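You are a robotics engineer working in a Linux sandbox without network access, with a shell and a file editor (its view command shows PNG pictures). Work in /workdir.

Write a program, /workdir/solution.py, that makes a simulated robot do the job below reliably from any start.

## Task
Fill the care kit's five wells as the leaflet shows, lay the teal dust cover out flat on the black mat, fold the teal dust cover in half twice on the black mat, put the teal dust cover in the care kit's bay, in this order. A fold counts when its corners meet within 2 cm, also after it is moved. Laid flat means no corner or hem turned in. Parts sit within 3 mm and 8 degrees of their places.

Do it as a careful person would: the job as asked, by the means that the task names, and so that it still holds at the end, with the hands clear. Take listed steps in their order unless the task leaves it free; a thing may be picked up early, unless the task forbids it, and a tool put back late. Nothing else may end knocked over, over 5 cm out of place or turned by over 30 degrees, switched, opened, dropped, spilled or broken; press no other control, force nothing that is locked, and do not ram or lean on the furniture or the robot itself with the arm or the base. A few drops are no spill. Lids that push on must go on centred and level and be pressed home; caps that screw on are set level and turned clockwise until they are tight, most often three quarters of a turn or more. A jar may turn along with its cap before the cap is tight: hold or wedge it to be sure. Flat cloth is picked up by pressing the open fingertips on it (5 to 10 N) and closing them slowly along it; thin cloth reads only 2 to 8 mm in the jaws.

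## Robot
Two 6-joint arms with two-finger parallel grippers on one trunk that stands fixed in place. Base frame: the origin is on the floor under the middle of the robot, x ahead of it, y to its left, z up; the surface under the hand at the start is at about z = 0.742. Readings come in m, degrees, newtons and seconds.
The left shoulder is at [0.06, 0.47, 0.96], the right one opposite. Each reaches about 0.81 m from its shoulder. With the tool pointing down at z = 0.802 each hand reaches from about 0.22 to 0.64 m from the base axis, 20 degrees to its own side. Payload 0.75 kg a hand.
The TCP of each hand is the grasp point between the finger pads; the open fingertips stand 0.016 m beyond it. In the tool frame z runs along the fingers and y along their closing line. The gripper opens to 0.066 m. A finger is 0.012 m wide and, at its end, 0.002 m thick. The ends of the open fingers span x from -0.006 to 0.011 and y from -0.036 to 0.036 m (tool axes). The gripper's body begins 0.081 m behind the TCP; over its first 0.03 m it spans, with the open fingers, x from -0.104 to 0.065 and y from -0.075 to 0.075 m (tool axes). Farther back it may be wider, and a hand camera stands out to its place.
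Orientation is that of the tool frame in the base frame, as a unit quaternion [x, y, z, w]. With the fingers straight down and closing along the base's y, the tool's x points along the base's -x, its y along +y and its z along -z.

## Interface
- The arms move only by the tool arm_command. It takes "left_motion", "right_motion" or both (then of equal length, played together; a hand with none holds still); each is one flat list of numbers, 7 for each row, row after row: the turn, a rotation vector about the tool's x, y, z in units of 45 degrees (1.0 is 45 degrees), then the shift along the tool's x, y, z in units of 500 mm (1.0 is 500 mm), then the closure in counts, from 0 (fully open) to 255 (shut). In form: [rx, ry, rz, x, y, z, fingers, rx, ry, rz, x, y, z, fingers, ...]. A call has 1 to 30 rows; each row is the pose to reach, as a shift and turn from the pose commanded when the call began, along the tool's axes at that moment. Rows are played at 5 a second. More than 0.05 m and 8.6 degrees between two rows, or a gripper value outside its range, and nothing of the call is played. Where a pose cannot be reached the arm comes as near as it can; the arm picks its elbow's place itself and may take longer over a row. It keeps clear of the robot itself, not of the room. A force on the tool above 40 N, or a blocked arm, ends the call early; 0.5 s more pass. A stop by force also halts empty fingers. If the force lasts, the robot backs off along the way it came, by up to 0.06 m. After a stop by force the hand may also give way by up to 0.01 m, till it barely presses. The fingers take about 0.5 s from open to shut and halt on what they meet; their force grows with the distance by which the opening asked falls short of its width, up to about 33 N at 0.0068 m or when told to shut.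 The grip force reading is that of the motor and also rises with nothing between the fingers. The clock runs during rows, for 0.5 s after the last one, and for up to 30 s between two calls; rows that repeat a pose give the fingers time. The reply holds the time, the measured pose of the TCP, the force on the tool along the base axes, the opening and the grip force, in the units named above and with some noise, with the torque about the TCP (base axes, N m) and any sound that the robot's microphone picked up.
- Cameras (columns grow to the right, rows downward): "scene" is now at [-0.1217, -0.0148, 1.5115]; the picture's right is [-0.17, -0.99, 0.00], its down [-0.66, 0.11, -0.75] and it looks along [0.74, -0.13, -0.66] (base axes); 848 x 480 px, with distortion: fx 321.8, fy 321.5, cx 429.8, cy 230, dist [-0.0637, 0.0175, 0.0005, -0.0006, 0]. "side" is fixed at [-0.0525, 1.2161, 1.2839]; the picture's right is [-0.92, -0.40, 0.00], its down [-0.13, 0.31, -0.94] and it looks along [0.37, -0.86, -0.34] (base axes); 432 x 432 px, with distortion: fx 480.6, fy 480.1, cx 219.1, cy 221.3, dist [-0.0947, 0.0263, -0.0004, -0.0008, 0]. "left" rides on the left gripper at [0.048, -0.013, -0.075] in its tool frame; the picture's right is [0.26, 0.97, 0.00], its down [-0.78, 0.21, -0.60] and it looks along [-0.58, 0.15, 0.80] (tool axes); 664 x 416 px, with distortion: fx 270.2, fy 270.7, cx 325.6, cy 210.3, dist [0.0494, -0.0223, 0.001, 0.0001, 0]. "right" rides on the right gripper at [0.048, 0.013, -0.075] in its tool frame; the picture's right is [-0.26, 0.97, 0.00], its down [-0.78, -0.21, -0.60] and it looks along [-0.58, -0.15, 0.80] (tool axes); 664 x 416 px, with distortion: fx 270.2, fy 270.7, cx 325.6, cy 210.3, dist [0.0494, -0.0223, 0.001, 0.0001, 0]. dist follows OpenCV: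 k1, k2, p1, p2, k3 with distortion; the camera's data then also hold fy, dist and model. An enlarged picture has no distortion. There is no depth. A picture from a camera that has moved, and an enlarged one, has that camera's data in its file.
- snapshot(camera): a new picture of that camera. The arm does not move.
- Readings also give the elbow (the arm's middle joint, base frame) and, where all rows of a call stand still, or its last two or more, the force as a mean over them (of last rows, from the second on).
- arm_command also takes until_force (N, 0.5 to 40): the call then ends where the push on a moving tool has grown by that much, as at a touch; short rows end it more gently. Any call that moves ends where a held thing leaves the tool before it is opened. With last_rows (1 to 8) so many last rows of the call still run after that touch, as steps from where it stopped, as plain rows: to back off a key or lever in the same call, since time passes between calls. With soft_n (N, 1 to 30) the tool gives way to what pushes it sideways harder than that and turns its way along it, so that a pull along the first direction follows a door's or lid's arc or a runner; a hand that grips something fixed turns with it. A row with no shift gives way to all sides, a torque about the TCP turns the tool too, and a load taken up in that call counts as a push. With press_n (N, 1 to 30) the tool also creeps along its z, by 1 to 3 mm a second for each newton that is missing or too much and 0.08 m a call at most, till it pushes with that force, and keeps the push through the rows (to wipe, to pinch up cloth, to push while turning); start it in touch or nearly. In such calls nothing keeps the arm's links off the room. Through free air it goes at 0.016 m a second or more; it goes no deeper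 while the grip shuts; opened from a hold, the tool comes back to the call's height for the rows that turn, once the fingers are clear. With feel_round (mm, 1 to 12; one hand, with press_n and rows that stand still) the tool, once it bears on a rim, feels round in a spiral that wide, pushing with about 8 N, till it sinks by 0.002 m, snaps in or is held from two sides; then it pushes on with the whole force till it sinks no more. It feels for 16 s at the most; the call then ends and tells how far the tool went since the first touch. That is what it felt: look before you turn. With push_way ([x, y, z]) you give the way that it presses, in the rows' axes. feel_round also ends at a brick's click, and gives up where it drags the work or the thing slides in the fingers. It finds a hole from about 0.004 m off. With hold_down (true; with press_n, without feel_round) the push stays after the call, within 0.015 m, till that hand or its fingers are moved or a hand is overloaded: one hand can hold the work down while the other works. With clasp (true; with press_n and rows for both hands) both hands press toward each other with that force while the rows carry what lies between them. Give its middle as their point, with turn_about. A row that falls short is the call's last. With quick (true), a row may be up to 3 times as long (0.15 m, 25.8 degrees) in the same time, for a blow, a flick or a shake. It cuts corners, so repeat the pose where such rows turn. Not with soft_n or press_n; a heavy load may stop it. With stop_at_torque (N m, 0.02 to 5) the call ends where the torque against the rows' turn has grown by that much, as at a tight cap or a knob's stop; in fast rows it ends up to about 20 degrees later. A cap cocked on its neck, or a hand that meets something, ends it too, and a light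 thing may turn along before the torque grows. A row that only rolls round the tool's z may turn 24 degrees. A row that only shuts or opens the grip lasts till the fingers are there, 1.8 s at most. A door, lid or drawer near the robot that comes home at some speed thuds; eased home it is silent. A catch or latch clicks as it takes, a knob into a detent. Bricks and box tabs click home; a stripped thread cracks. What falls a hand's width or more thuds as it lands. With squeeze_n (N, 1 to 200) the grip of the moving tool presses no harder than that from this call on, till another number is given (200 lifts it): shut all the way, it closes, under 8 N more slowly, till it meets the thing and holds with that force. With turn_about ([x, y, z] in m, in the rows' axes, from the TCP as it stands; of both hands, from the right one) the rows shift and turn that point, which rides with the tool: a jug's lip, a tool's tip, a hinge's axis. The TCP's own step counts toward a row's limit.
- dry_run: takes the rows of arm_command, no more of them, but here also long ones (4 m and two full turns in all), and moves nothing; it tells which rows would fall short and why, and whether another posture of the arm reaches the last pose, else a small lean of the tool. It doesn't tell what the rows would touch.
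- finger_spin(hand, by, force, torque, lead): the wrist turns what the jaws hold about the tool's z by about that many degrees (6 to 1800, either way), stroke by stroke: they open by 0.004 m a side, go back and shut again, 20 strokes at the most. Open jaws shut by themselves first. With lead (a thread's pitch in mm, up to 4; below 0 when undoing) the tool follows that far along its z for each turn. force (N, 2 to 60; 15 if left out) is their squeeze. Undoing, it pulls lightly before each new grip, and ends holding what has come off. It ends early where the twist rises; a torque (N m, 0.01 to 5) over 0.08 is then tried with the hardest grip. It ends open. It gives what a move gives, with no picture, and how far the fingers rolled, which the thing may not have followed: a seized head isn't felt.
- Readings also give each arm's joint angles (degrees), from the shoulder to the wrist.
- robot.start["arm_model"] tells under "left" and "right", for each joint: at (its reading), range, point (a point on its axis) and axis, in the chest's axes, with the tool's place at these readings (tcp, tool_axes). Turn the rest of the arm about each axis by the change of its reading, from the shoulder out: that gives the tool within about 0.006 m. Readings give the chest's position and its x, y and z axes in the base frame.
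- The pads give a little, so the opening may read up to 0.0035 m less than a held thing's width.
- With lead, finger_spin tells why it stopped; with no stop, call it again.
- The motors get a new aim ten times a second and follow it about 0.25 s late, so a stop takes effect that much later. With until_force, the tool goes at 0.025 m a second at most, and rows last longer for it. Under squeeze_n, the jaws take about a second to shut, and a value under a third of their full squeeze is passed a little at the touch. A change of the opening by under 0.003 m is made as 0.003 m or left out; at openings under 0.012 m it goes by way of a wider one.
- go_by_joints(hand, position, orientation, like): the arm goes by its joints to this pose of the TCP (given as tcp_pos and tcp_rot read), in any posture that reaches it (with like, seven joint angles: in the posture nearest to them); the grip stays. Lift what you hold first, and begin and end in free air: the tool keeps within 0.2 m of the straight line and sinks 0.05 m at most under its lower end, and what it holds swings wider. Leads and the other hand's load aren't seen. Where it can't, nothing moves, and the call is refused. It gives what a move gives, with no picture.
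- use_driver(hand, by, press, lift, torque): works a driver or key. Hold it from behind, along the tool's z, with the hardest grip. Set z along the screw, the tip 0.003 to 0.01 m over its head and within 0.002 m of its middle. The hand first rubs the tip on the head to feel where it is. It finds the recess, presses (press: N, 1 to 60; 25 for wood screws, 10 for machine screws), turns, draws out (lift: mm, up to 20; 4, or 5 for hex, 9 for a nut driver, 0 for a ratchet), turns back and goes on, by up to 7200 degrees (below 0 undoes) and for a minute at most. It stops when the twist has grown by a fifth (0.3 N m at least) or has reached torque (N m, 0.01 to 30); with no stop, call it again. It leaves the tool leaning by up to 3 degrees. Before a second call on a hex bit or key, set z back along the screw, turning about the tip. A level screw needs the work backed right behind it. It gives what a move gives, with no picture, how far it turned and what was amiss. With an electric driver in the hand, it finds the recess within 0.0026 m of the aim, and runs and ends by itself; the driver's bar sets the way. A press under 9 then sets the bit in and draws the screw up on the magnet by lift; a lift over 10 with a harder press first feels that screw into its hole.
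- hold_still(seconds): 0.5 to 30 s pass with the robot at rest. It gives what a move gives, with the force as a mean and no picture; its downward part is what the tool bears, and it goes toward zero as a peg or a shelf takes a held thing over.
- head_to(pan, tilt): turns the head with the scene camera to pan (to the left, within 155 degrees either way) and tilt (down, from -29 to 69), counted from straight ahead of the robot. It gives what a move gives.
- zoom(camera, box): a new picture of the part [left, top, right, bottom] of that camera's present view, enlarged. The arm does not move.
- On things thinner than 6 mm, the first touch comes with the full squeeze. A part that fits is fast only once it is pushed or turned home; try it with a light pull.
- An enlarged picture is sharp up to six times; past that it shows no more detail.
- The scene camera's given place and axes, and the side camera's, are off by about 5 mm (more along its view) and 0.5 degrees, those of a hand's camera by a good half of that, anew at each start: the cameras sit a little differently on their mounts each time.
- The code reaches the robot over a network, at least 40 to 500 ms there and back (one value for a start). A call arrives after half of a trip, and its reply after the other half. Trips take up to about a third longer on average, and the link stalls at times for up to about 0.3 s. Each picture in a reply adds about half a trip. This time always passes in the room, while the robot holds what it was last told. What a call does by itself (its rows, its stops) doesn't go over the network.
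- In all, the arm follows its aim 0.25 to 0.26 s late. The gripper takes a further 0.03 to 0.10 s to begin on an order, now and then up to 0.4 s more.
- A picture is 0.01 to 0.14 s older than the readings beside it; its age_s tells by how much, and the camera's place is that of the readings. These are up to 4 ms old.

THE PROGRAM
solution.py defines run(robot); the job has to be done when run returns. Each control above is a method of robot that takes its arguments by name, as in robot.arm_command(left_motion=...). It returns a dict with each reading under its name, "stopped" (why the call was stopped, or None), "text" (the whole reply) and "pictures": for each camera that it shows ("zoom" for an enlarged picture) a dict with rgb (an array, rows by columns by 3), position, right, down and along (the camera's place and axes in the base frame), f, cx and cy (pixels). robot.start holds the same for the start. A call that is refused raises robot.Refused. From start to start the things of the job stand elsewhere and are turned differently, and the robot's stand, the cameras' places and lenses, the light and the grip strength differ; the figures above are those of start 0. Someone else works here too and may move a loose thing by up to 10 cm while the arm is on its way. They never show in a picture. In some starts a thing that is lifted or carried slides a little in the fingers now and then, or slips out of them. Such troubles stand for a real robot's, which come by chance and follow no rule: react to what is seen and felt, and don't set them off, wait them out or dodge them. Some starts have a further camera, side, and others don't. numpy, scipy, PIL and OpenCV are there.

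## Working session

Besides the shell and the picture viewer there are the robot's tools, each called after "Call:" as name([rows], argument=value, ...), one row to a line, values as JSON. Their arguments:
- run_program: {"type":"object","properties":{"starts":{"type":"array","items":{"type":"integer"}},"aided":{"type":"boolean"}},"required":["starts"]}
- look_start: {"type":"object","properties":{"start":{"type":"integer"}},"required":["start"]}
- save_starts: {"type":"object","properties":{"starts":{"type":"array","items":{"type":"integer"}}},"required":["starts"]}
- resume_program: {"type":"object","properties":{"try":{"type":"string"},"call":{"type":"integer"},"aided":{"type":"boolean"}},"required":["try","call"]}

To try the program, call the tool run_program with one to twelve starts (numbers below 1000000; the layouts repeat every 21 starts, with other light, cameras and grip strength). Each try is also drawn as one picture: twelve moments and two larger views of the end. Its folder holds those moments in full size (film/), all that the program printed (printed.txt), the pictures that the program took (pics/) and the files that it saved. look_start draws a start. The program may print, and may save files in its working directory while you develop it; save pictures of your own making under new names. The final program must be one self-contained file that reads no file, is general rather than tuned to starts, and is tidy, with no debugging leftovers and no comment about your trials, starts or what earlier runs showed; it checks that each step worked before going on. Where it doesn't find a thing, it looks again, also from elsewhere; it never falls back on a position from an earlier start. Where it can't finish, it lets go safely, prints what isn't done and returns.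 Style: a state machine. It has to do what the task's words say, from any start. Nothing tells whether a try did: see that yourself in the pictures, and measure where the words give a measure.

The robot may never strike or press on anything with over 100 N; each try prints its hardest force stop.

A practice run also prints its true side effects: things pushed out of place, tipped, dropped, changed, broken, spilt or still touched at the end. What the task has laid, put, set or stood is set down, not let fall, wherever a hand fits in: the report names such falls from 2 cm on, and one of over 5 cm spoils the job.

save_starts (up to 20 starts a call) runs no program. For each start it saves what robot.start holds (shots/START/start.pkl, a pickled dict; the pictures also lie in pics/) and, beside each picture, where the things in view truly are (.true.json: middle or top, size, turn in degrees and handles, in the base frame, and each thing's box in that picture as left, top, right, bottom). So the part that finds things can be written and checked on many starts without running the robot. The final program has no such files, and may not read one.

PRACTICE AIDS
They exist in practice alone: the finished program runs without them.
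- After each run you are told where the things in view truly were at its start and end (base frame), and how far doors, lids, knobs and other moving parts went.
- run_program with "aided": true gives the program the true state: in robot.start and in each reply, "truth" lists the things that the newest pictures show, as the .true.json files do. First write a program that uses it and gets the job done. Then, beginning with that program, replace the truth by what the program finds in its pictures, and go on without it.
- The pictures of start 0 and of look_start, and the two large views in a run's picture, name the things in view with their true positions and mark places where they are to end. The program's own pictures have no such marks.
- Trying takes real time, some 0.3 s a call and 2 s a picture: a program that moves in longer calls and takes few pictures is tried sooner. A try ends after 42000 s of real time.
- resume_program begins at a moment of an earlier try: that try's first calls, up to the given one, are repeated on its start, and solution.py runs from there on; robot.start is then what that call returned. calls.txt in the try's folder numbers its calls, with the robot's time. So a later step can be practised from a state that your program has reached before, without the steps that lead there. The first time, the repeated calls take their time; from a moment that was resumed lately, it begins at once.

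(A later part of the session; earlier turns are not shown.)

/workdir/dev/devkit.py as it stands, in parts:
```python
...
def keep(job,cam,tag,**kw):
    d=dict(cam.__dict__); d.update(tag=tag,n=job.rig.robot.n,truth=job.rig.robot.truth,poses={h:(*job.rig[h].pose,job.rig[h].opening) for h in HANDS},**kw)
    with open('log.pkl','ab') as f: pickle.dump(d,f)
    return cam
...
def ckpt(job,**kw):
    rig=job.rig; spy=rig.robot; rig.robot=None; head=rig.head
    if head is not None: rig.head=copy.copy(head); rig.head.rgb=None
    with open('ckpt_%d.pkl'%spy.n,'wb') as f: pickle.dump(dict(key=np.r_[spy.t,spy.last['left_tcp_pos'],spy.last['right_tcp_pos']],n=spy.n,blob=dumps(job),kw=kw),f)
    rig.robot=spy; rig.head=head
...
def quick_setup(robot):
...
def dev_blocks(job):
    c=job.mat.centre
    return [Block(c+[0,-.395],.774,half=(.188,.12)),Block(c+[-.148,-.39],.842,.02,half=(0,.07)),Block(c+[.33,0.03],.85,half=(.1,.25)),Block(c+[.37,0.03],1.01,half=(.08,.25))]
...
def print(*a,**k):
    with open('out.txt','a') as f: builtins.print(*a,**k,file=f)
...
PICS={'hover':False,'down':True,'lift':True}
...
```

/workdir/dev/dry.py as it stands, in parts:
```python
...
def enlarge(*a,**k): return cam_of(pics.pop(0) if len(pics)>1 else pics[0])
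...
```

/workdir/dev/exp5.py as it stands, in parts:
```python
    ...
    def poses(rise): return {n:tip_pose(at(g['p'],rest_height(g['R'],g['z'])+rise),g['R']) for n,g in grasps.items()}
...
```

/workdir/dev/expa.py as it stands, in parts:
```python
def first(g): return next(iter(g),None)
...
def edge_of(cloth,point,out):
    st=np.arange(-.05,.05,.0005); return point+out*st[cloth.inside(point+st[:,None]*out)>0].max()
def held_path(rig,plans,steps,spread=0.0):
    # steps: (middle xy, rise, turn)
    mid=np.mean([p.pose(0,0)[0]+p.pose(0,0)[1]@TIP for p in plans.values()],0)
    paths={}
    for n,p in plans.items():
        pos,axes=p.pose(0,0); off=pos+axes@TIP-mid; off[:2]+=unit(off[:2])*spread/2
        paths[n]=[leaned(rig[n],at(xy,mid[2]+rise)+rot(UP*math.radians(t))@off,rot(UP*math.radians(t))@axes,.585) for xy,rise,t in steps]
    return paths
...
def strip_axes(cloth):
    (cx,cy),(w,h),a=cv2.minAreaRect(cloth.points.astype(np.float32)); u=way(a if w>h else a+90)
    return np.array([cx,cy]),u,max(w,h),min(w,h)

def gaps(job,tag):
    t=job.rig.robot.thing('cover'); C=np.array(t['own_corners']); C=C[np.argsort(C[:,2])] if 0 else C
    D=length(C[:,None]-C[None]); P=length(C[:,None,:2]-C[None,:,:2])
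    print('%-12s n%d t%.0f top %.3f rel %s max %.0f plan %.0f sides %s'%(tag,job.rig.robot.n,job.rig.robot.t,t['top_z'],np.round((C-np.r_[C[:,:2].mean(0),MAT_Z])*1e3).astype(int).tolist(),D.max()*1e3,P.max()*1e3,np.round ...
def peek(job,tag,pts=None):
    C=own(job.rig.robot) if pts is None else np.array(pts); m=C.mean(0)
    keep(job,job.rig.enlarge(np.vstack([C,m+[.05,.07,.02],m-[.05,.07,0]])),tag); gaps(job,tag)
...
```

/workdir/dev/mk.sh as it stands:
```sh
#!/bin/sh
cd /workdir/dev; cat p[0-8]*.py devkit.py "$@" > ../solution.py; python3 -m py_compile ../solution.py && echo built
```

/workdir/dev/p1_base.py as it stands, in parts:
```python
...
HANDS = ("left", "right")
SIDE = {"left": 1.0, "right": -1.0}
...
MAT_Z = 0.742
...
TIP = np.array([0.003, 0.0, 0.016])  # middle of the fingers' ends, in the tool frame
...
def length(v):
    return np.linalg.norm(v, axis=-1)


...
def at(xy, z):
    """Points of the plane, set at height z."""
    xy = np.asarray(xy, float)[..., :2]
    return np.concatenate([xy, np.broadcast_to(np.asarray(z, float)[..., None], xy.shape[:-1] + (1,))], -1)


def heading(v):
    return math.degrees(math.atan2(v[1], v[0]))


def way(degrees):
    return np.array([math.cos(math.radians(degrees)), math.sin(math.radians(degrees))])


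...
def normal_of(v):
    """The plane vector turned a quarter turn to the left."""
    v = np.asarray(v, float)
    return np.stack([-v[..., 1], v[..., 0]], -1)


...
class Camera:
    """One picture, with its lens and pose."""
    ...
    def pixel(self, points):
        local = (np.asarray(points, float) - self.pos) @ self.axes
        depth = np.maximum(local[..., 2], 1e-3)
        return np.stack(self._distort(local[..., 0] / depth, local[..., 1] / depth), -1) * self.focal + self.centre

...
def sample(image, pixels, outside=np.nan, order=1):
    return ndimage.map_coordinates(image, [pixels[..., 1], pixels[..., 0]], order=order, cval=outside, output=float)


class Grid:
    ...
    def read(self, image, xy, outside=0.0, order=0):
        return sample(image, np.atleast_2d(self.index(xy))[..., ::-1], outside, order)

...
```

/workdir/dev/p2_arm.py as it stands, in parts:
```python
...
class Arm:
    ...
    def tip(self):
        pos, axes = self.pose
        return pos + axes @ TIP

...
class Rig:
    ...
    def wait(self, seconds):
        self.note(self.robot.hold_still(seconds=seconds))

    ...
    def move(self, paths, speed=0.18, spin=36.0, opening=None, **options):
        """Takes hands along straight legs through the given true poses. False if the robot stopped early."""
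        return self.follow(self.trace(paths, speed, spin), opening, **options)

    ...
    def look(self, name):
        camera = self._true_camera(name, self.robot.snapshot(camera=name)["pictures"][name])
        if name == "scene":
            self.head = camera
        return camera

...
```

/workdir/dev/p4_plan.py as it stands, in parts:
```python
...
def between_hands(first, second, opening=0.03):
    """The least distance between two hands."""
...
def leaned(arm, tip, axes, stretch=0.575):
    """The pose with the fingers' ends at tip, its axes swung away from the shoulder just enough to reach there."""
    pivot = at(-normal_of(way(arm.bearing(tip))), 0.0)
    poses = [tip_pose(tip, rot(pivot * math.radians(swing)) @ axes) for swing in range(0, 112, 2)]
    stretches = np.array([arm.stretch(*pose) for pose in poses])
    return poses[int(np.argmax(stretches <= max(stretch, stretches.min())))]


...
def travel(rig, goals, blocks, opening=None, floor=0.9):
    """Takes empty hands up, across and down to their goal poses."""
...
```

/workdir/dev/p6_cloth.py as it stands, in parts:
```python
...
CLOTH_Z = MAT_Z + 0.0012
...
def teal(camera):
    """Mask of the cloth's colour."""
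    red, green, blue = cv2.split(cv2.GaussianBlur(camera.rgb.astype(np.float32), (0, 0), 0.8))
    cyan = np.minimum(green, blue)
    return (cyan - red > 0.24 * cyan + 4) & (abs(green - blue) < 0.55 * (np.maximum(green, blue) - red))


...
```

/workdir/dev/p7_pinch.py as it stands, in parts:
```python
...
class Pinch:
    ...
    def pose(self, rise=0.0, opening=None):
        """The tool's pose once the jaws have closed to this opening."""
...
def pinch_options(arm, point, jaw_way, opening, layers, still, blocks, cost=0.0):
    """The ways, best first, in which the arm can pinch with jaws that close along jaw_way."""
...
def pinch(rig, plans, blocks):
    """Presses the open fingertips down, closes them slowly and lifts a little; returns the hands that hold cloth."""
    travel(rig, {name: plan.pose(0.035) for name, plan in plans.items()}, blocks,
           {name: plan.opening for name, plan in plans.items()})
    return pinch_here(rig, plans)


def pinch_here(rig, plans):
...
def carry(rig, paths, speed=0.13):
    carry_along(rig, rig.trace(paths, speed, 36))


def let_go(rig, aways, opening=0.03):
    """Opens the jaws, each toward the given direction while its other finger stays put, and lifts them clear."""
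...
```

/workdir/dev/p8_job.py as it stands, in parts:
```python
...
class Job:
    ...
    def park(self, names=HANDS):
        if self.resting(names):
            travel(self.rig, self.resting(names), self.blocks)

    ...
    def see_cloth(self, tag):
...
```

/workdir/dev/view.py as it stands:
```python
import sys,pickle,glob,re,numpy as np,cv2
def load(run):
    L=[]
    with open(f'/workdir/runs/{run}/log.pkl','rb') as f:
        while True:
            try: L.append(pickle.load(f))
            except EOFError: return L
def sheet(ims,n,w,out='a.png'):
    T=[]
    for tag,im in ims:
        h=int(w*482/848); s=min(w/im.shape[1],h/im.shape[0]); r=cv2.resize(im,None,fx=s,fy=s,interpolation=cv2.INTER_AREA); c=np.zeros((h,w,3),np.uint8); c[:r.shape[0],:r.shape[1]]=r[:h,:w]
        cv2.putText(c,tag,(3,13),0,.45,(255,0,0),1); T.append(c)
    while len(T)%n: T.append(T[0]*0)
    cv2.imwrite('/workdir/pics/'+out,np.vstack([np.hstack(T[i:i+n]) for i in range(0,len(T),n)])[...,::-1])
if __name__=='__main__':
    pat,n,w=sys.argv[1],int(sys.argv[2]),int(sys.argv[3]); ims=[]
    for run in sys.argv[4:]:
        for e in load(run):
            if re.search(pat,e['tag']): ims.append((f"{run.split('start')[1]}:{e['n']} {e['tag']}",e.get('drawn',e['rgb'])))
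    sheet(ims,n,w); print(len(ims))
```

```bash
cd /workdir; for d in runs/014* runs/015* runs/024* runs/030* runs/033*; do echo == $d; grep -h -E "^(held|SEE fold1|laid|strip|hem|lift|tent|both|hung|fold2c|SEE fold2)" $d/out.txt | cut -c1-260; done; cd dev; python3 - <<'E'
import pickle
f=open('../runs/033_start3/log.pkl','rb')
while 1:
    try: d=pickle.load(f); print(d['tag'],d['n'],d['rgb'].shape)
    except EOFError: break
E
python3 view.py '.*' 4 490 033_start3
```

```text
== runs/014_start3
held ['left', 'right']
hung open 0.34 top 0.956 [[0.395, 0.128, 0.841], [0.345, 0.122, 0.814], [0.324, -0.298, 0.826], [0.39, -0.282, 0.832]] sides [0.057 0.421 0.068 0.41 ] diag [0.432 0.407]
laid open 0.50 top 0.778 [[0.485, 0.129, 0.743], [0.383, 0.108, 0.743], [0.377, -0.297, 0.747], [0.442, -0.287, 0.743]] sides [0.104 0.405 0.066 0.418] diag [0.439 0.399]
SEE fold1 101 open 0.49 top 0.776 [[0.485, 0.13, 0.743], [0.384, 0.109, 0.743], [0.378, -0.297, 0.748], [0.442, -0.287, 0.743]] sides [0.103 0.406 0.065 0.419] diag [0.44 0.4 ] area 0.0692
held ['right']
hung2 open 0.12 top 0.997 [[0.441, -0.111, 0.743], [0.37, -0.124, 0.764], [0.37, -0.17, 0.774], [0.477, -0.221, 0.743]] sides [0.075 0.047 0.123 0.116] diag [0.097 0.146]
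SEE fold2 116 open 0.23 top 0.786 [[0.446, -0.108, 0.743], [0.375, -0.122, 0.743], [0.373, -0.138, 0.743], [0.472, -0.212, 0.743]] sides [0.072 0.016 0.124 0.107] diag [0.079 0.132] area 0.0329
== runs/015_start3
held ['left', 'right']
hung open 0.12 top 0.933 [[0.29, 0.083, 0.779], [0.279, 0.074, 0.793], [0.47, -0.317, 0.793], [0.501, -0.293, 0.769]] sides [0.02  0.435 0.046 0.431] diag [0.439 0.43 ]
laid open 0.47 top 0.766 [[0.309, 0.091, 0.743], [0.311, 0.084, 0.764], [0.497, -0.309, 0.756], [0.496, -0.3, 0.743]] sides [0.022 0.435 0.016 0.433] diag [0.442 0.427]
SEE fold1 100 open 0.48 top 0.760 [[0.309, 0.09, 0.743], [0.317, 0.089, 0.76], [0.497, -0.308, 0.755], [0.496, -0.3, 0.743]] sides [0.019 0.436 0.014 0.433] diag [0.44  0.429] area 0.0668
strip [ 0.4631 -0.0846] [ 0.4016 -0.9158] 0.44176730513572693 0.16587543487548828
held ['left', 'right']
hung2 open 0.06 top 1.213 [[0.296, -0.152, 1.172], [0.29, -0.122, 1.213], [0.353, -0.212, 0.804], [0.314, -0.204, 0.805]] sides [0.051 0.423 0.04  0.371] diag [0.377 0.417]
SEE fold2 122 open 0.20 top 0.780 [[0.347, -0.208, 0.761], [0.334, -0.184, 0.771], [0.352, -0.178, 0.743], [0.334, -0.195, 0.743]] sides [0.029 0.034 0.025 0.026] diag [0.035 0.03 ] area 0.0267
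hung3 open 0.13 top 0.975 [[0.472, -0.416, 0.774], [0.484, -0.396, 0.745], [0.46, -0.473, 0.745], [0.495, -0.484, 0.834]] sides [0.037 0.081 0.096 0.094] diag [0.065 0.126]
== runs/024_start3
held ['left', 'right']
hung open 0.11 top 0.926 [[0.434, 0.17, 0.769], [0.429, 0.178, 0.787], [0.27, -0.226, 0.768], [0.299, -0.241, 0.777]] sides [0.02  0.435 0.034 0.433] diag [0.429 0.439]
laid open 0.47 top 0.768 [[0.436, 0.167, 0.744], [0.448, 0.168, 0.763], [0.274, -0.228, 0.757], [0.304, -0.24, 0.743]] sides [0.022 0.433 0.035 0.428] diag [0.427 0.433]
SEE fold1 105 open 0.48 top 0.764 [[0.438, 0.167, 0.744], [0.462, 0.167, 0.756], [0.275, -0.225, 0.758], [0.304, -0.24, 0.743]] sides [0.027 0.434 0.036 0.428] diag [0.425 0.437] area 0.0644
strip [ 0.4331 -0.0592] [0.3848 0.923 ] 0.44687557220458984 0.16560226678848267 O [array([ 0.4799, -0.1155]), array([ 0.5053, -0.0611])] M [array([ 0.3441, -0.0589]), array([ 0.3736, -0.0063])]
strip [ 0.433  -0.0599] [0.3827 0.9239] 0.44562825560569763 0.16620709002017975 O [array([ 0.4798, -0.1156]), array([ 0.5056, -0.0613])] M [array([ 0.3475, -0.0608]), array([ 0.3728, -0.0063])]
held ['left', 'right'] open 0.45 top 0.797 [[0.437, 0.161, 0.743], [0.449, 0.147, 0.752], [0.278, -0.196, 0.756], [0.302, -0.239, 0.743]] sides [0.021 0.383 0.051 0.422] diag [0.391 0.413]
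hung2 open 0.11 top 0.989 [[0.467, -0.018, 0.743], [0.398, -0.01, 0.762], [0.36, -0.013, 0.789], [0.408, -0.12, 0.743]] sides [0.072 0.047 0.126 0.118] diag [0.117 0.112]
hung3 open 0.11 top 0.993 [[0.375, -0.078, 0.743], [0.356, 0.046, 0.765], [0.32, 0.09, 0.793], [0.347, -0.073, 0.743]] sides [0.127 0.063 0.173 0.028] diag [0.184 0.121]
laid open 0.27 top 0.789 [[0.377, -0.08, 0.743], [0.347, 0.043, 0.743], [0.34, 0.084, 0.743], [0.348, -0.072, 0.743]] sides [0.127 0.042 0.156 0.03 ] diag [0.168 0.115]
SEE fold2 137 open 0.28 top 0.787 [[0.377, -0.08, 0.743], [0.347, 0.043, 0.743], [0.34, 0.084, 0.743], [0.348, -0.072, 0.743]] sides [0.127 0.042 0.156 0.03 ] diag [0.168 0.115] area 0.0375
== runs/030_start3
held ['left', 'right'] [0.0099, 0.0023]
laid open 0.46 top 0.768 [[0.43, 0.152, 0.744], [0.434, 0.145, 0.764], [0.331, -0.278, 0.756], [0.338, -0.27, 0.743]] sides [0.022 0.435 0.017 0.432] diag [0.441 0.426]
SEE fold1 99 open 0.48 top 0.763 [[0.433, 0.152, 0.744], [0.437, 0.145, 0.762], [0.335, -0.279, 0.755], [0.338, -0.27, 0.743]] sides [0.02  0.436 0.015 0.433] diag [0.442 0.427] area 0.0646
strip [ 0.448  -0.0779] [0.2397 0.9709] 0.4452439546585083 0.15902507305145264 0.1550250730514527
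held 0.0025 open 0.45 top 0.810 [[0.432, 0.152, 0.744], [0.432, 0.137, 0.764], [0.369, -0.271, 0.81], [0.355, -0.27, 0.752]] sides [0.025 0.415 0.06  0.429] diag [0.433 0.414]
hung2 open 0.19 top 1.009 [[0.24, -0.128, 0.614], [0.265, -0.088, 0.65], [0.376, -0.136, 1.009], [0.368, -0.151, 0.936]] sides [0.059 0.379 0.075 0.347] diag [0.418 0.31 ]
SEE fold2 122 open 0.28 top 0.774 [[0.265, -0.123, 0.741], [0.301, -0.078, 0.743], [0.294, -0.129, 0.746], [0.366, -0.161, 0.746]] sides [0.058 0.052 0.079 0.108] diag [0.03  0.105] area 0.0386
fold2c       n123 t265 top 0.774 rel [[-41, 0, -1], [-6, 45, 1], [-13, -6, 4], [60, -38, 4]] max 108 plan 108 sides [ 58  52  79 108]
held 0.0032
== runs/033_start3
strip [ 0.4481 -0.078 ] [0.2398 0.9708] 0.44523876905441284 0.1590152531862259 O [array([ 0.511 , -0.1296]), array([ 0.5249, -0.0712])] M [ 0.3755 -0.0652]
held 0.0025
lift         n109 t231 top 0.794 rel [[40, 214, 1], [47, 192, 11], [-31, -204, 9], [-57, -202, 1]] max 428 plan 428 sides [ 26 403  28 428]
tent         n110 t231 top 0.794 rel [[40, 214, 1], [47, 192, 11], [-31, -204, 8], [-57, -202, 1]] max 428 plan 428 sides [ 26 403  28 428]
hem [array([ 0.3361, -0.267 ]), array([0.4346, 0.1478])] 0.42635572295518576 [ 0.3829 -0.059 ] [ 0.3755 -0.0652]
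held 0.0021
both         n121 t249 top 0.808 rel [[28, 186, 1], [40, 166, 5], [-21, -179, 8], [-47, -172, 1]] max 368 plan 368 sides [ 24 350  28 366]
hung2 open 0.06 top 1.008 [[0.36, -0.045, 0.792], [0.392, -0.032, 0.802], [0.405, -0.084, 0.787], [0.379, -0.048, 0.794]] sides [0.036 0.056 0.045 0.019] diag [0.06  0.022]
hung3 open 0.07 top 1.011 [[0.328, 0.097, 0.794], [0.344, 0.051, 0.791], [0.297, 0.041, 0.791], [0.327, 0.076, 0.796]] sides [0.049 0.048 0.046 0.021] diag [0.064 0.031]
laid         n127 t263 top 0.785 rel [[2, 26, 3], [17, -16, 1], [-15, -24, 5], [-4, 15, 1]] max 53 plan 53 sides [45 33 41 13]
SEE fold2 131 open 0.29 top 0.776 [[0.346, 0.096, 0.743], [0.361, 0.054, 0.743], [0.334, 0.049, 0.749], [0.343, 0.086, 0.743]] sides [0.045 0.028 0.039 0.01 ] diag [0.049 0.037] area 0.0399
fold2c       n132 t272 top 0.776 rel [[0, 25, 1], [15, -17, 1], [-12, -22, 7], [-3, 15, 1]] max 49 plan 49 sides [45 28 39 10]
strip 101 (482, 848, 3)
downr 104 (416, 664, 3)
liftr 108 (416, 664, 3)
lift 109 (482, 848, 3)
tent 110 (482, 848, 3)
hoverl 113 (416, 664, 3)
downl 115 (416, 664, 3)
shutl 117 (416, 664, 3)
liftl 120 (416, 664, 3)
both 121 (482, 848, 3)
hung2 123 (482, 848, 3)
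hung3 126 (482, 848, 3)
fold2 131 (482, 848, 3)
fold2c 132 (482, 848, 3)
14
```

View /workdir/pics/a.png

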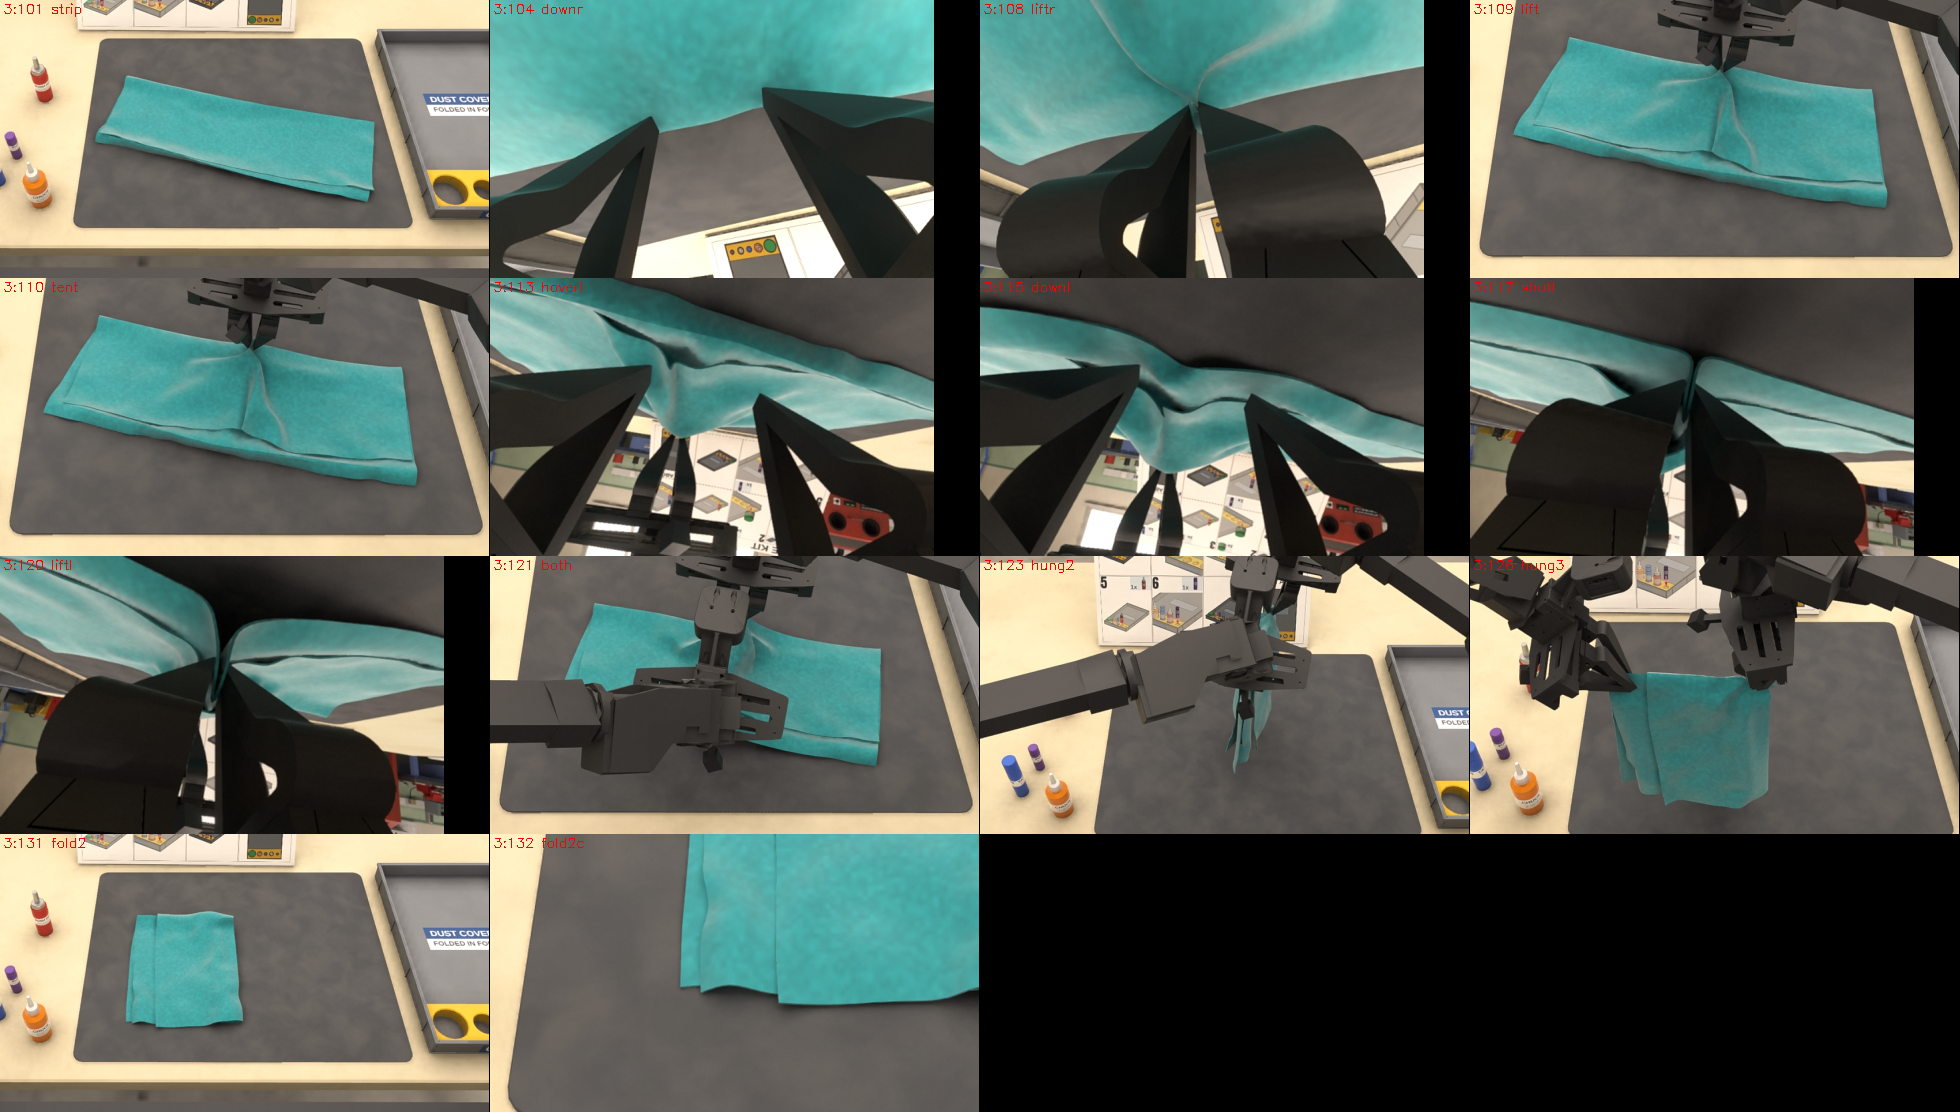

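```bash
cd /workdir/dev; cat off.py; sed -n 1,167p p1_base.py | grep -n -E "^def |^class |    def |^[A-Z_]+ =" ; cat > t.py <<'E'
exec(open('off.py').read().split('if __name__')[0]) if 0 else None
import pickle,numpy as np,cv2,sys
src=''.join(open(f).read() for f in ('p1_base.py',)); exec(src)
def cams(run):
    f=open('../runs/%s/log.pkl'%run,'rb'); out={}
    while 1:
        try: d=pickle.load(f)
        except EOFError: return out
        c=Camera.__new__(Camera); c.__dict__.update(d); out[d['tag']]=c
C=cams('033_start3'); ims=[]
for tag in ('hoverl','downl'):
    c=C[tag]; im=c.rgb[...,::-1].copy(); M=np.array([.3755,-.0652]); n=np.array([.971,-.24]); u=np.array([.24,.971])
    for d in range(-10,41,10):
        P=c.pixel(at(M+n*d/1e3+u*np.linspace(-.07,.07,15)[:,None],.744)); cv2.polylines(im,[P.astype(np.int32)],False,(0,0,255) if d else (0,255,255),1)
    ims.append(cv2.resize(im,None,fx=1.4,fy=1.4))
    pos,ax,_=c.poses['left']; print(tag,(pos+ax@TIP),((pos+ax@TIP)[:2]-M)@n)
cv2.imwrite('../pics/a.png',np.hstack(ims))
E
python3 t.py
```

```text
# offline helpers: loads the program's parts and logged pictures
import glob,sys,pickle
for fn in sorted(glob.glob('/workdir/dev/p[0-8]*.py')): exec(compile(open(fn).read(),fn,'exec'))
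np.set_printoptions(precision=4,suppress=True,linewidth=200)
from view import load,sheet
def cam_of(e):
    c=Camera.__new__(Camera); c.__dict__.update({k:v for k,v in e.items() if k in('rgb','pos','axes','focal','centre','lens','size','mount','q','opening')}); return c
def tr(e,n='cover'):
    for t in e['truth'] or []:
        if n in t['name']: return t
def mark(im,cam,xy,col,r=3,z=None):
    for p in np.atleast_2d(xy):
        u=cam.pixel(p if len(p)==3 else at(p,z or CLOTH_Z)); cv2.circle(im,(int(round(u[0])),int(round(u[1]))),r,col,-1 if r<3 else 1)
13:HANDS = ("left", "right")
14:SIDE = {"left": 1.0, "right": -1.0}
15:OTHER = {"left": "right", "right": "left"}
16:UP = np.array([0.0, 0.0, 1.0])
18:MAT_Z = 0.742
19:TABLE_Z = MAT_Z - 0.002
20:MAT_HALF = np.array([0.2, 0.25])
21:FULL_OPENING = 0.066
22:TIP = np.array([0.003, 0.0, 0.016])  # middle of the fingers' ends, in the tool frame
23:CAMERA_PLACE = np.array([0.048, 0.0, -0.075])
26:class Trouble(Exception):
32:def unit(v):
37:def length(v):
41:def rot(vector):
45:def rotvec(matrix):
49:def cross(a, b):
53:def at(xy, z):
59:def heading(v):
63:def way(degrees):
67:def wrap(degrees, period=360.0):
71:def normal_of(v):
77:def attitude(azimuth, tilt=0.0, bank=0.0):
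83:class Camera:
86:    def __init__(self, picture):
96:    def placed(self, axes, pos):
101:    def _distort(self, x, y):
107:    def pixel(self, points):
112:    def local_ray(self, pixels):
120:    def ray(self, pixels):
123:    def ground(self, pixels, z):
127:    def shows(self, points, margin=0.0):
132:    def light(self):
137:def sample(image, pixels, outside=np.nan, order=1):
141:class Grid:
144:    def __init__(self, low, high, cell):
149:    def place(self, index):
152:    def index(self, xy):
155:    def read(self, image, xy, outside=0.0, order=0):
158:    def view(self, camera, z, image=None):
163:    def fill(self, polygon):
hoverl [ 0.38992874 -0.05990218  0.78093967] 0.012738831350329393
downl [ 0.39234794 -0.06334763  0.74592575] 0.015914784000117813
```

View /workdir/pics/a.png

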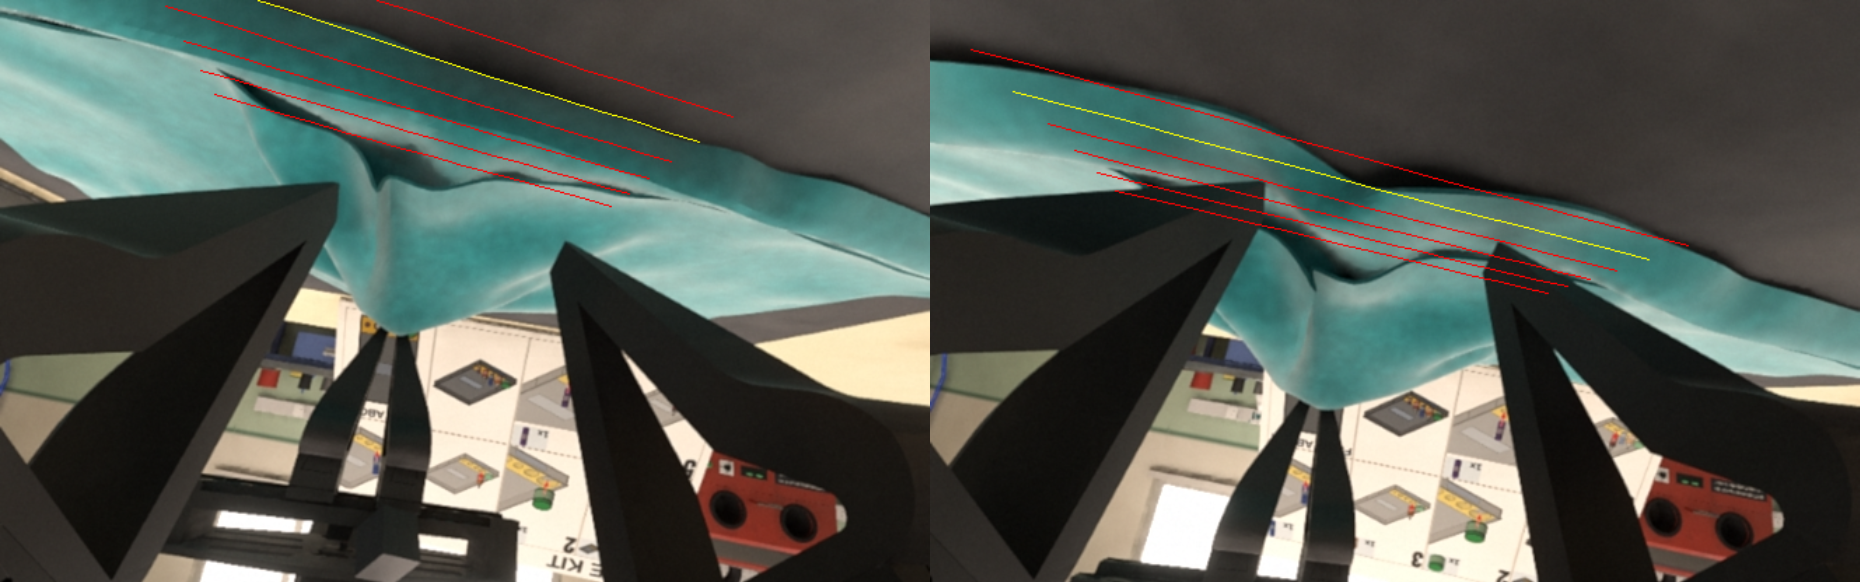

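```bash
cd /workdir/dev; cat > exp20.py <<'E'
def strip_middle(cloth):
    mid,u,L,B=strip_axes(cloth); n=normal_of(u); n=n*np.sign(n[0]); u=normal_of(n)
    ends=[edge_of(cloth,mid+sg*u*(L/2-.01)+n*(B/2-.025),sg*u) for sg in (-1,1)]; m=mid+u*(((ends[0]+ends[1])/2-mid)@u)
    O=[edge_of(cloth,m+u*d+n*B/2,n) for d in (-.03,.03)]
    P=cloth.points; K=[P[np.argmax(P@(sg*u-n))] for sg in (-1,1)]; M=edge_of(cloth,(K[0]+K[1])/2,-n)
    print('strip',mid,u,L,B,'O',O,'M',M,'K',K)
    return O,M,n
def wide(job,tag):
    c=job.mat.centre; cam=keep(job,job.rig.enlarge(at([c+[-.2,-.24],c+[-.2,.24],c+[.14,.24],c+[.14,-.24]],MAT_Z)),tag); gaps(job,tag); return cam
def hem_seen(cam,M,n):
    u=normal_of(n); st=np.arange(-.02,.02,.0005); mask=teal(cam).astype(np.float32)
    S=np.array([sample(mask,cam.pixel(at(M+u*d+n*st[:,None],CLOTH_Z)),0.0) for d in (-.034,-.03,-.026,.026,.03,.034)])
    e=[st[np.argmax(s>.5)] for s in S]; print('  hem seen',np.array(e)*1e3); return M+n*np.median(e)
def tent(job,bias=.009):
    rig=job.rig; cloth=job.see_cloth('strip'); c=job.mat.centre; O,M,n=strip_middle(cloth)
    near,far=('right','left') if c[1]>0 else ('left','right'); shift=-SIDE[near]*normal_of(n)*bias
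    for inset in (.012,.016,.02):
        plan=first(pinch_options(rig[far],(O[0]+O[1])/2-n*inset+shift,heading(O[1]-O[0]),.06,(2,2),0,job.blocks))
        if pinch(rig,{far:plan},job.blocks): break
    else: return False
    print('held',rig[far].opening); wide(job,'lift')
    job.t=near,far,plan,M,n; return True
def arch(job,inset=.007):
    rig=job.rig; near,far,plan,M,n=job.t; u=normal_of(n)
    def option(M): return first(p for p in pinch_options(rig[near],M+n*inset,heading(u),.06,(1,1),0,job.blocks) if p.tilt>25 and way(p.azimuth)@n>0 and between_hands(p.pose(.035),rig[far].pose,.06)>.008)
    p=option(M); PICS.update(down=True,shut=True,lift=False)
    h=p.pose(.035); travel(rig,{near:leaned(rig[near],h[0]+h[1]@TIP-at(n*.05,0),h[1])},job.blocks,p.opening,.82); rig.move({near:[p.pose(.025)]},.08)
    p.point=hem_seen(keep(job,rig.look(near),'hem'),M,n)+n*inset
    if not pinch_here(rig,{near:p}): return False
    print('held',rig[near].opening,p.tilt,plan.tilt); gaps(job,'both'); job.p=p; return True
def hung(job,tag):
    m=(job.rig['left'].tip+job.rig['right'].tip)/2; keep(job,job.rig.enlarge(np.array([m+[0,.13,.05],m+[0,-.13,.05],m+[-.02,0,-.24]])),tag); gaps(job,tag)
    print('   D %.3f'%length(job.rig['left'].tip-job.rig['right'].tip))
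def hang(job):
    rig=job.rig; near,far,plan,M,n=job.t; p=job.p; c=job.mat.centre
    def plans(D):
        q=copy.copy(plan); q.point=p.point+n*D; return {near:p,far:q}
    mid=(p.point+rig[far].tip[:2])/2; turn=90-heading(n*(1 if far=='left' else -1)); top=.19; y=np.clip(0,c[1]-.15,c[1]+.15); end=np.array([c[0]+.045,y]); e=way(0)
    carry(rig,held_path(rig,plans(.128),[(mid,.1,0),(mid,top+.045,0),((mid+end-e*top)/2,top+.055,turn/2),(end-e*(top+.012),top+.05,turn)]),.08)
    rig.wait(.7); hung(job,'hung128')
    for D in (.116,.104):
        P=held_path(rig,plans(D),[(end-e*(top+.012),top+.05,turn)]); print('gap',between_hands(P['left'][0],P['right'][0],.004)); carry(rig,P,.02); rig.wait(.7); hung(job,'hung%d'%(D*1e3))
    job.h=plans(D),end,turn,top; return True
def lay2(job):
    rig=job.rig; plans,end,turn,top=job.h; e=way(0)
    carry(rig,held_path(rig,plans,[(end-e*b,z,turn) for b,z in ((top+.007,top+.01),(.026,.04),(.007,.017),(0,.011))]),.08)
    rig.look('scene'); gaps(job,'laid'); let_go(rig,{h:e for h in HANDS},.05)
    job.park(); job.see_cloth('fold2'); peek(job,'fold2c'); return True
def run(robot):
    global JOB
    spy,job,rig=quick_setup(robot); JOB=job; PICS.clear(); PICS['lift']=True; job.blocks=dev_blocks(job); job.bay=job.mat.centre+[.035,-.395]; rig.look('scene'); st=job.kw['state']
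    try:
        for a,f,b in (('fold_once',crease1,'fold_twice'),('fold_twice',tent,'arch'),('arch',arch,'hang'),('hang',hang,'lay2'),('lay2',lay2,'stow')):
            if st==a and f(job): st=b; ckpt(job,state=st); print('== CKPT',st,spy.n)
    except Exception:
        import traceback; print(traceback.format_exc())
E
./mk.sh expa.py exp20.py
```

```text
built
```

Call:
resume_program(try="030_start3", call=99, aided=true)

```text
start 3: the program ran to its end; ended at 282 s after 39 calls; force stops 0; side effects: none; picture: runs/035_start3/film.png
truly, at the start (base frame, m): small grease tub middle [0.44, 0.466, 0.764], turned 74.0 degrees; oil dropper bottle middle [0.327, 0.223, 0.789], turned 61.0 degrees; spare tap tube middle [0.359, 0.294, 0.784], turned -77.0 degrees; push grease gun middle [0.532, 0.251, 0.789], turned 36.0 degrees; fuse vial middle [0.407, 0.275, 0.768], turned -98.0 degrees; teal dust cover middle [0.46, -0.152, 0.767], its own corners [[0.502, -0.112, 0.743], [0.579, -0.156, 0.743], [0.43, -0.1, 0.767], [0.304, -0.143, 0.743]], 20% lying open; black mat top [0.48, -0.08, 0.742], turned -90.0 degrees; care kit's bay top [0.515, -0.475, 0.744], turned -90.0 degrees
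truly, at the end (base frame, m): small grease tub middle [0.44, 0.466, 0.764], turned 74.0 degrees; oil dropper bottle middle [0.327, 0.223, 0.789], turned 61.0 degrees; spare tap tube middle [0.359, 0.294, 0.784], turned -77.0 degrees; push grease gun middle [0.532, 0.251, 0.789], turned 36.0 degrees; fuse vial middle [0.407, 0.275, 0.768], turned -98.0 degrees; teal dust cover middle [0.432, 0.011, 0.752], its own corners [[0.358, 0.096, 0.743], [0.377, 0.083, 0.743], [0.312, 0.015, 0.743], [0.33, 0.091, 0.743]], 28% lying open; black mat top [0.48, -0.08, 0.742], turned -90.0 degrees; care kit's bay top [0.515, -0.475, 0.744], turned -90.0 degrees; care kit case middle [0.482, -0.475, 0.757], turned -90.0 degrees
```

```bash
cd /workdir; d=$(ls -d runs/*|tail -1); echo $d; grep -v "off \[" $d/out.txt; cd dev; python3 view.py '.*' 4 490 $(basename $d)
```

```text
runs/035_start3
resumed from (np.float64(0.0029999999999997763), '/workdir/runs/030_start3/ckpt_99.pkl')
SEE strip 101 open 0.48 top 0.763 [[0.433, 0.152, 0.744], [0.437, 0.145, 0.762], [0.335, -0.279, 0.755], [0.338, -0.27, 0.743]] sides [0.02  0.436 0.015 0.433] diag [0.442 0.427] area 0.0646
strip [ 0.4481 -0.078 ] [0.2397 0.9708] 0.44523900747299194 0.1590159684419632 O [array([ 0.511 , -0.1296]), array([ 0.5249, -0.0712])] M [ 0.3777 -0.0585] K [array([ 0.3211, -0.2683]), array([0.4334, 0.1515])]
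  PINCH right cost 0.59 [ 0.5042 -0.1062] w 0.060 az -13 tilt 10 (2, 2) 0
held 0.0016
lift         n108 t232 top 0.793 rel [[47, 216, 1], [57, 188, 8], [-49, -200, 14], [-54, -205, 1]] max 433 plan 433 sides [ 31 403  14 433]
== CKPT arch 108
  hem seen [2.  2.5 3.  7.  7.5 7.5]
  PINCH left cost 2.16 [ 0.3894 -0.0614] w 0.060 az -14 tilt 34 (1, 1) 0
held 0.0018 34 10
both         n117 t249 top 0.800 rel [[40, 198, 1], [51, 174, 8], [-44, -182, 12], [-47, -190, 1]] max 399 plan 399 sides [ 28 368  15 399]
== CKPT hang 117
hung128      n120 t256 top 0.996 rel [[25, 35, 39], [12, 17, 54], [-23, -55, 32], [-13, 2, 37]] max 102 plan 102 sides [27 83 58 50]
   D 0.130
gap 0.0028633425582681865
hung116      n123 t259 top 0.997 rel [[25, 33, 41], [10, 15, 55], [-20, -53, 31], [-16, 4, 39]] max 98 plan 97 sides [27 78 58 50]
   D 0.116
gap 0.0
   [stopped] 124 stopped in row 2 (left hand): the arm was blocked (arm near the other arm); the commanded pose is now the measured one
hung104      n127 t262 top 0.998 rel [[26, 29, 42], [10, 13, 56], [-19, -48, 30], [-18, 5, 41]] max 90 plan 89 sides [27 72 54 50]
   D 0.108
== CKPT lay2 127
laid         n129 t268 top 0.775 rel [[14, 25, 1], [33, 11, 1], [-32, -56, 1], [-14, 20, 1]] max 93 plan 93 sides [24 93 78 28]
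SEE fold2 137 open 0.28 top 0.777 [[0.358, 0.096, 0.743], [0.377, 0.083, 0.743], [0.312, 0.015, 0.743], [0.33, 0.091, 0.743]] sides [0.023 0.094 0.078 0.028] diag [0.093 0.048] area 0.0393
fold2c       n138 t281 top 0.777 rel [[14, 25, 1], [33, 12, 1], [-32, -56, 1], [-14, 20, 1]] max 94 plan 94 sides [23 94 78 28]
== CKPT stow 138
11
```

View /workdir/pics/a.png

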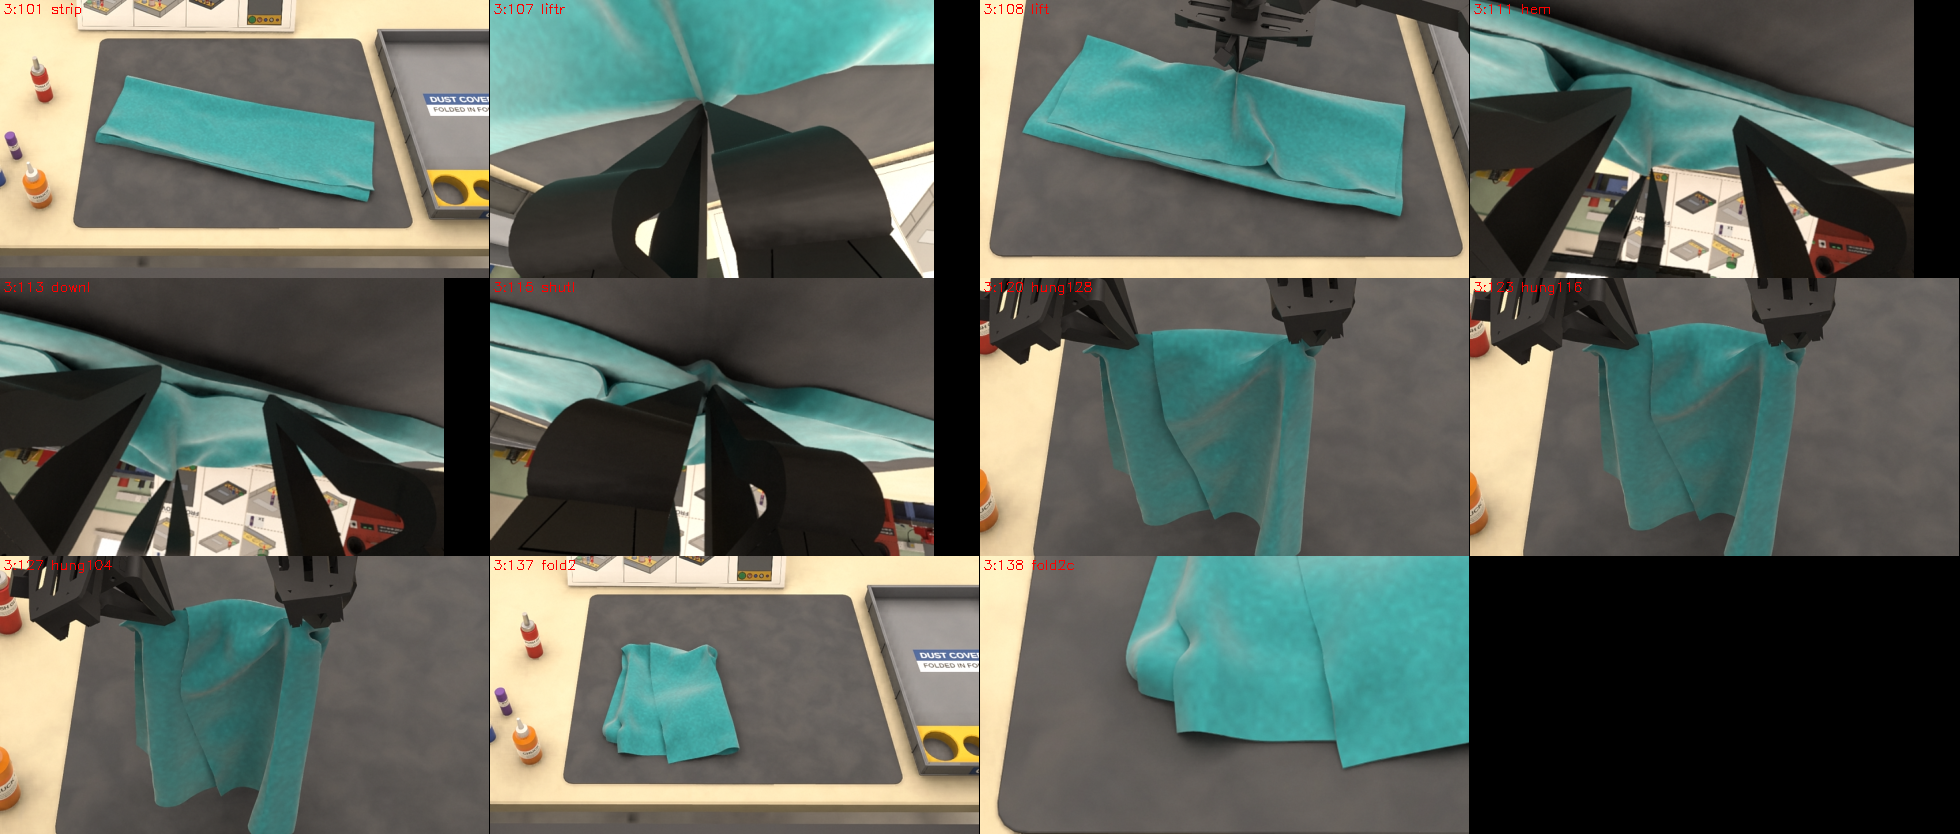

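```bash
cd /workdir/dev; python3 view.py 'hem|downl|shutl|hung128' 2 900 035_start3; grep "off \[" ../runs/035_start3/out.txt
```

```text
4
  down off [ 0.4 -0.7 -1.1] n103 t225.1 r tip [ 0.5046 -0.1069  0.7447]  F [-5.6 -5.9  8.8] w 0.0587 bank 0.10 tilt -9.99
  shut off [-0.9 -0.5 -0.6] n104 t229.5 r tip [ 0.5032 -0.1068  0.7453]  F [-7.5 -7.6  2.1] w 0.0016 bank -0.16 tilt -9.75
  lift off [0.  0.5 0.5] n106 t231.8 r tip [ 0.5042 -0.1057  0.7814]  F [ 3.6  2.2 -8.8] w 0.0016 bank 0.19 tilt -10.03
  down off [ 0.4 -0.4 -0.5] n112 t242.4 l tip [ 0.3898 -0.0618  0.7453]  F [-9.  19.5 11.7] w 0.0587 bank -0.07 tilt -33.95
  shut off [-0.8 -0.4 -0.7] n114 t246.5 l tip [ 0.3886 -0.0617  0.745 ]  F [ 0.7 -0.2 -0.2] w 0.0018 bank -0.02 tilt -33.90
  lift off [-1.  -0.4 -0.9] n117 t249.1 l tip [ 0.3883 -0.0618  0.7798]  F [  6.8 -20.2  -8.7] w 0.0018 bank -0.04 tilt -33.65
```

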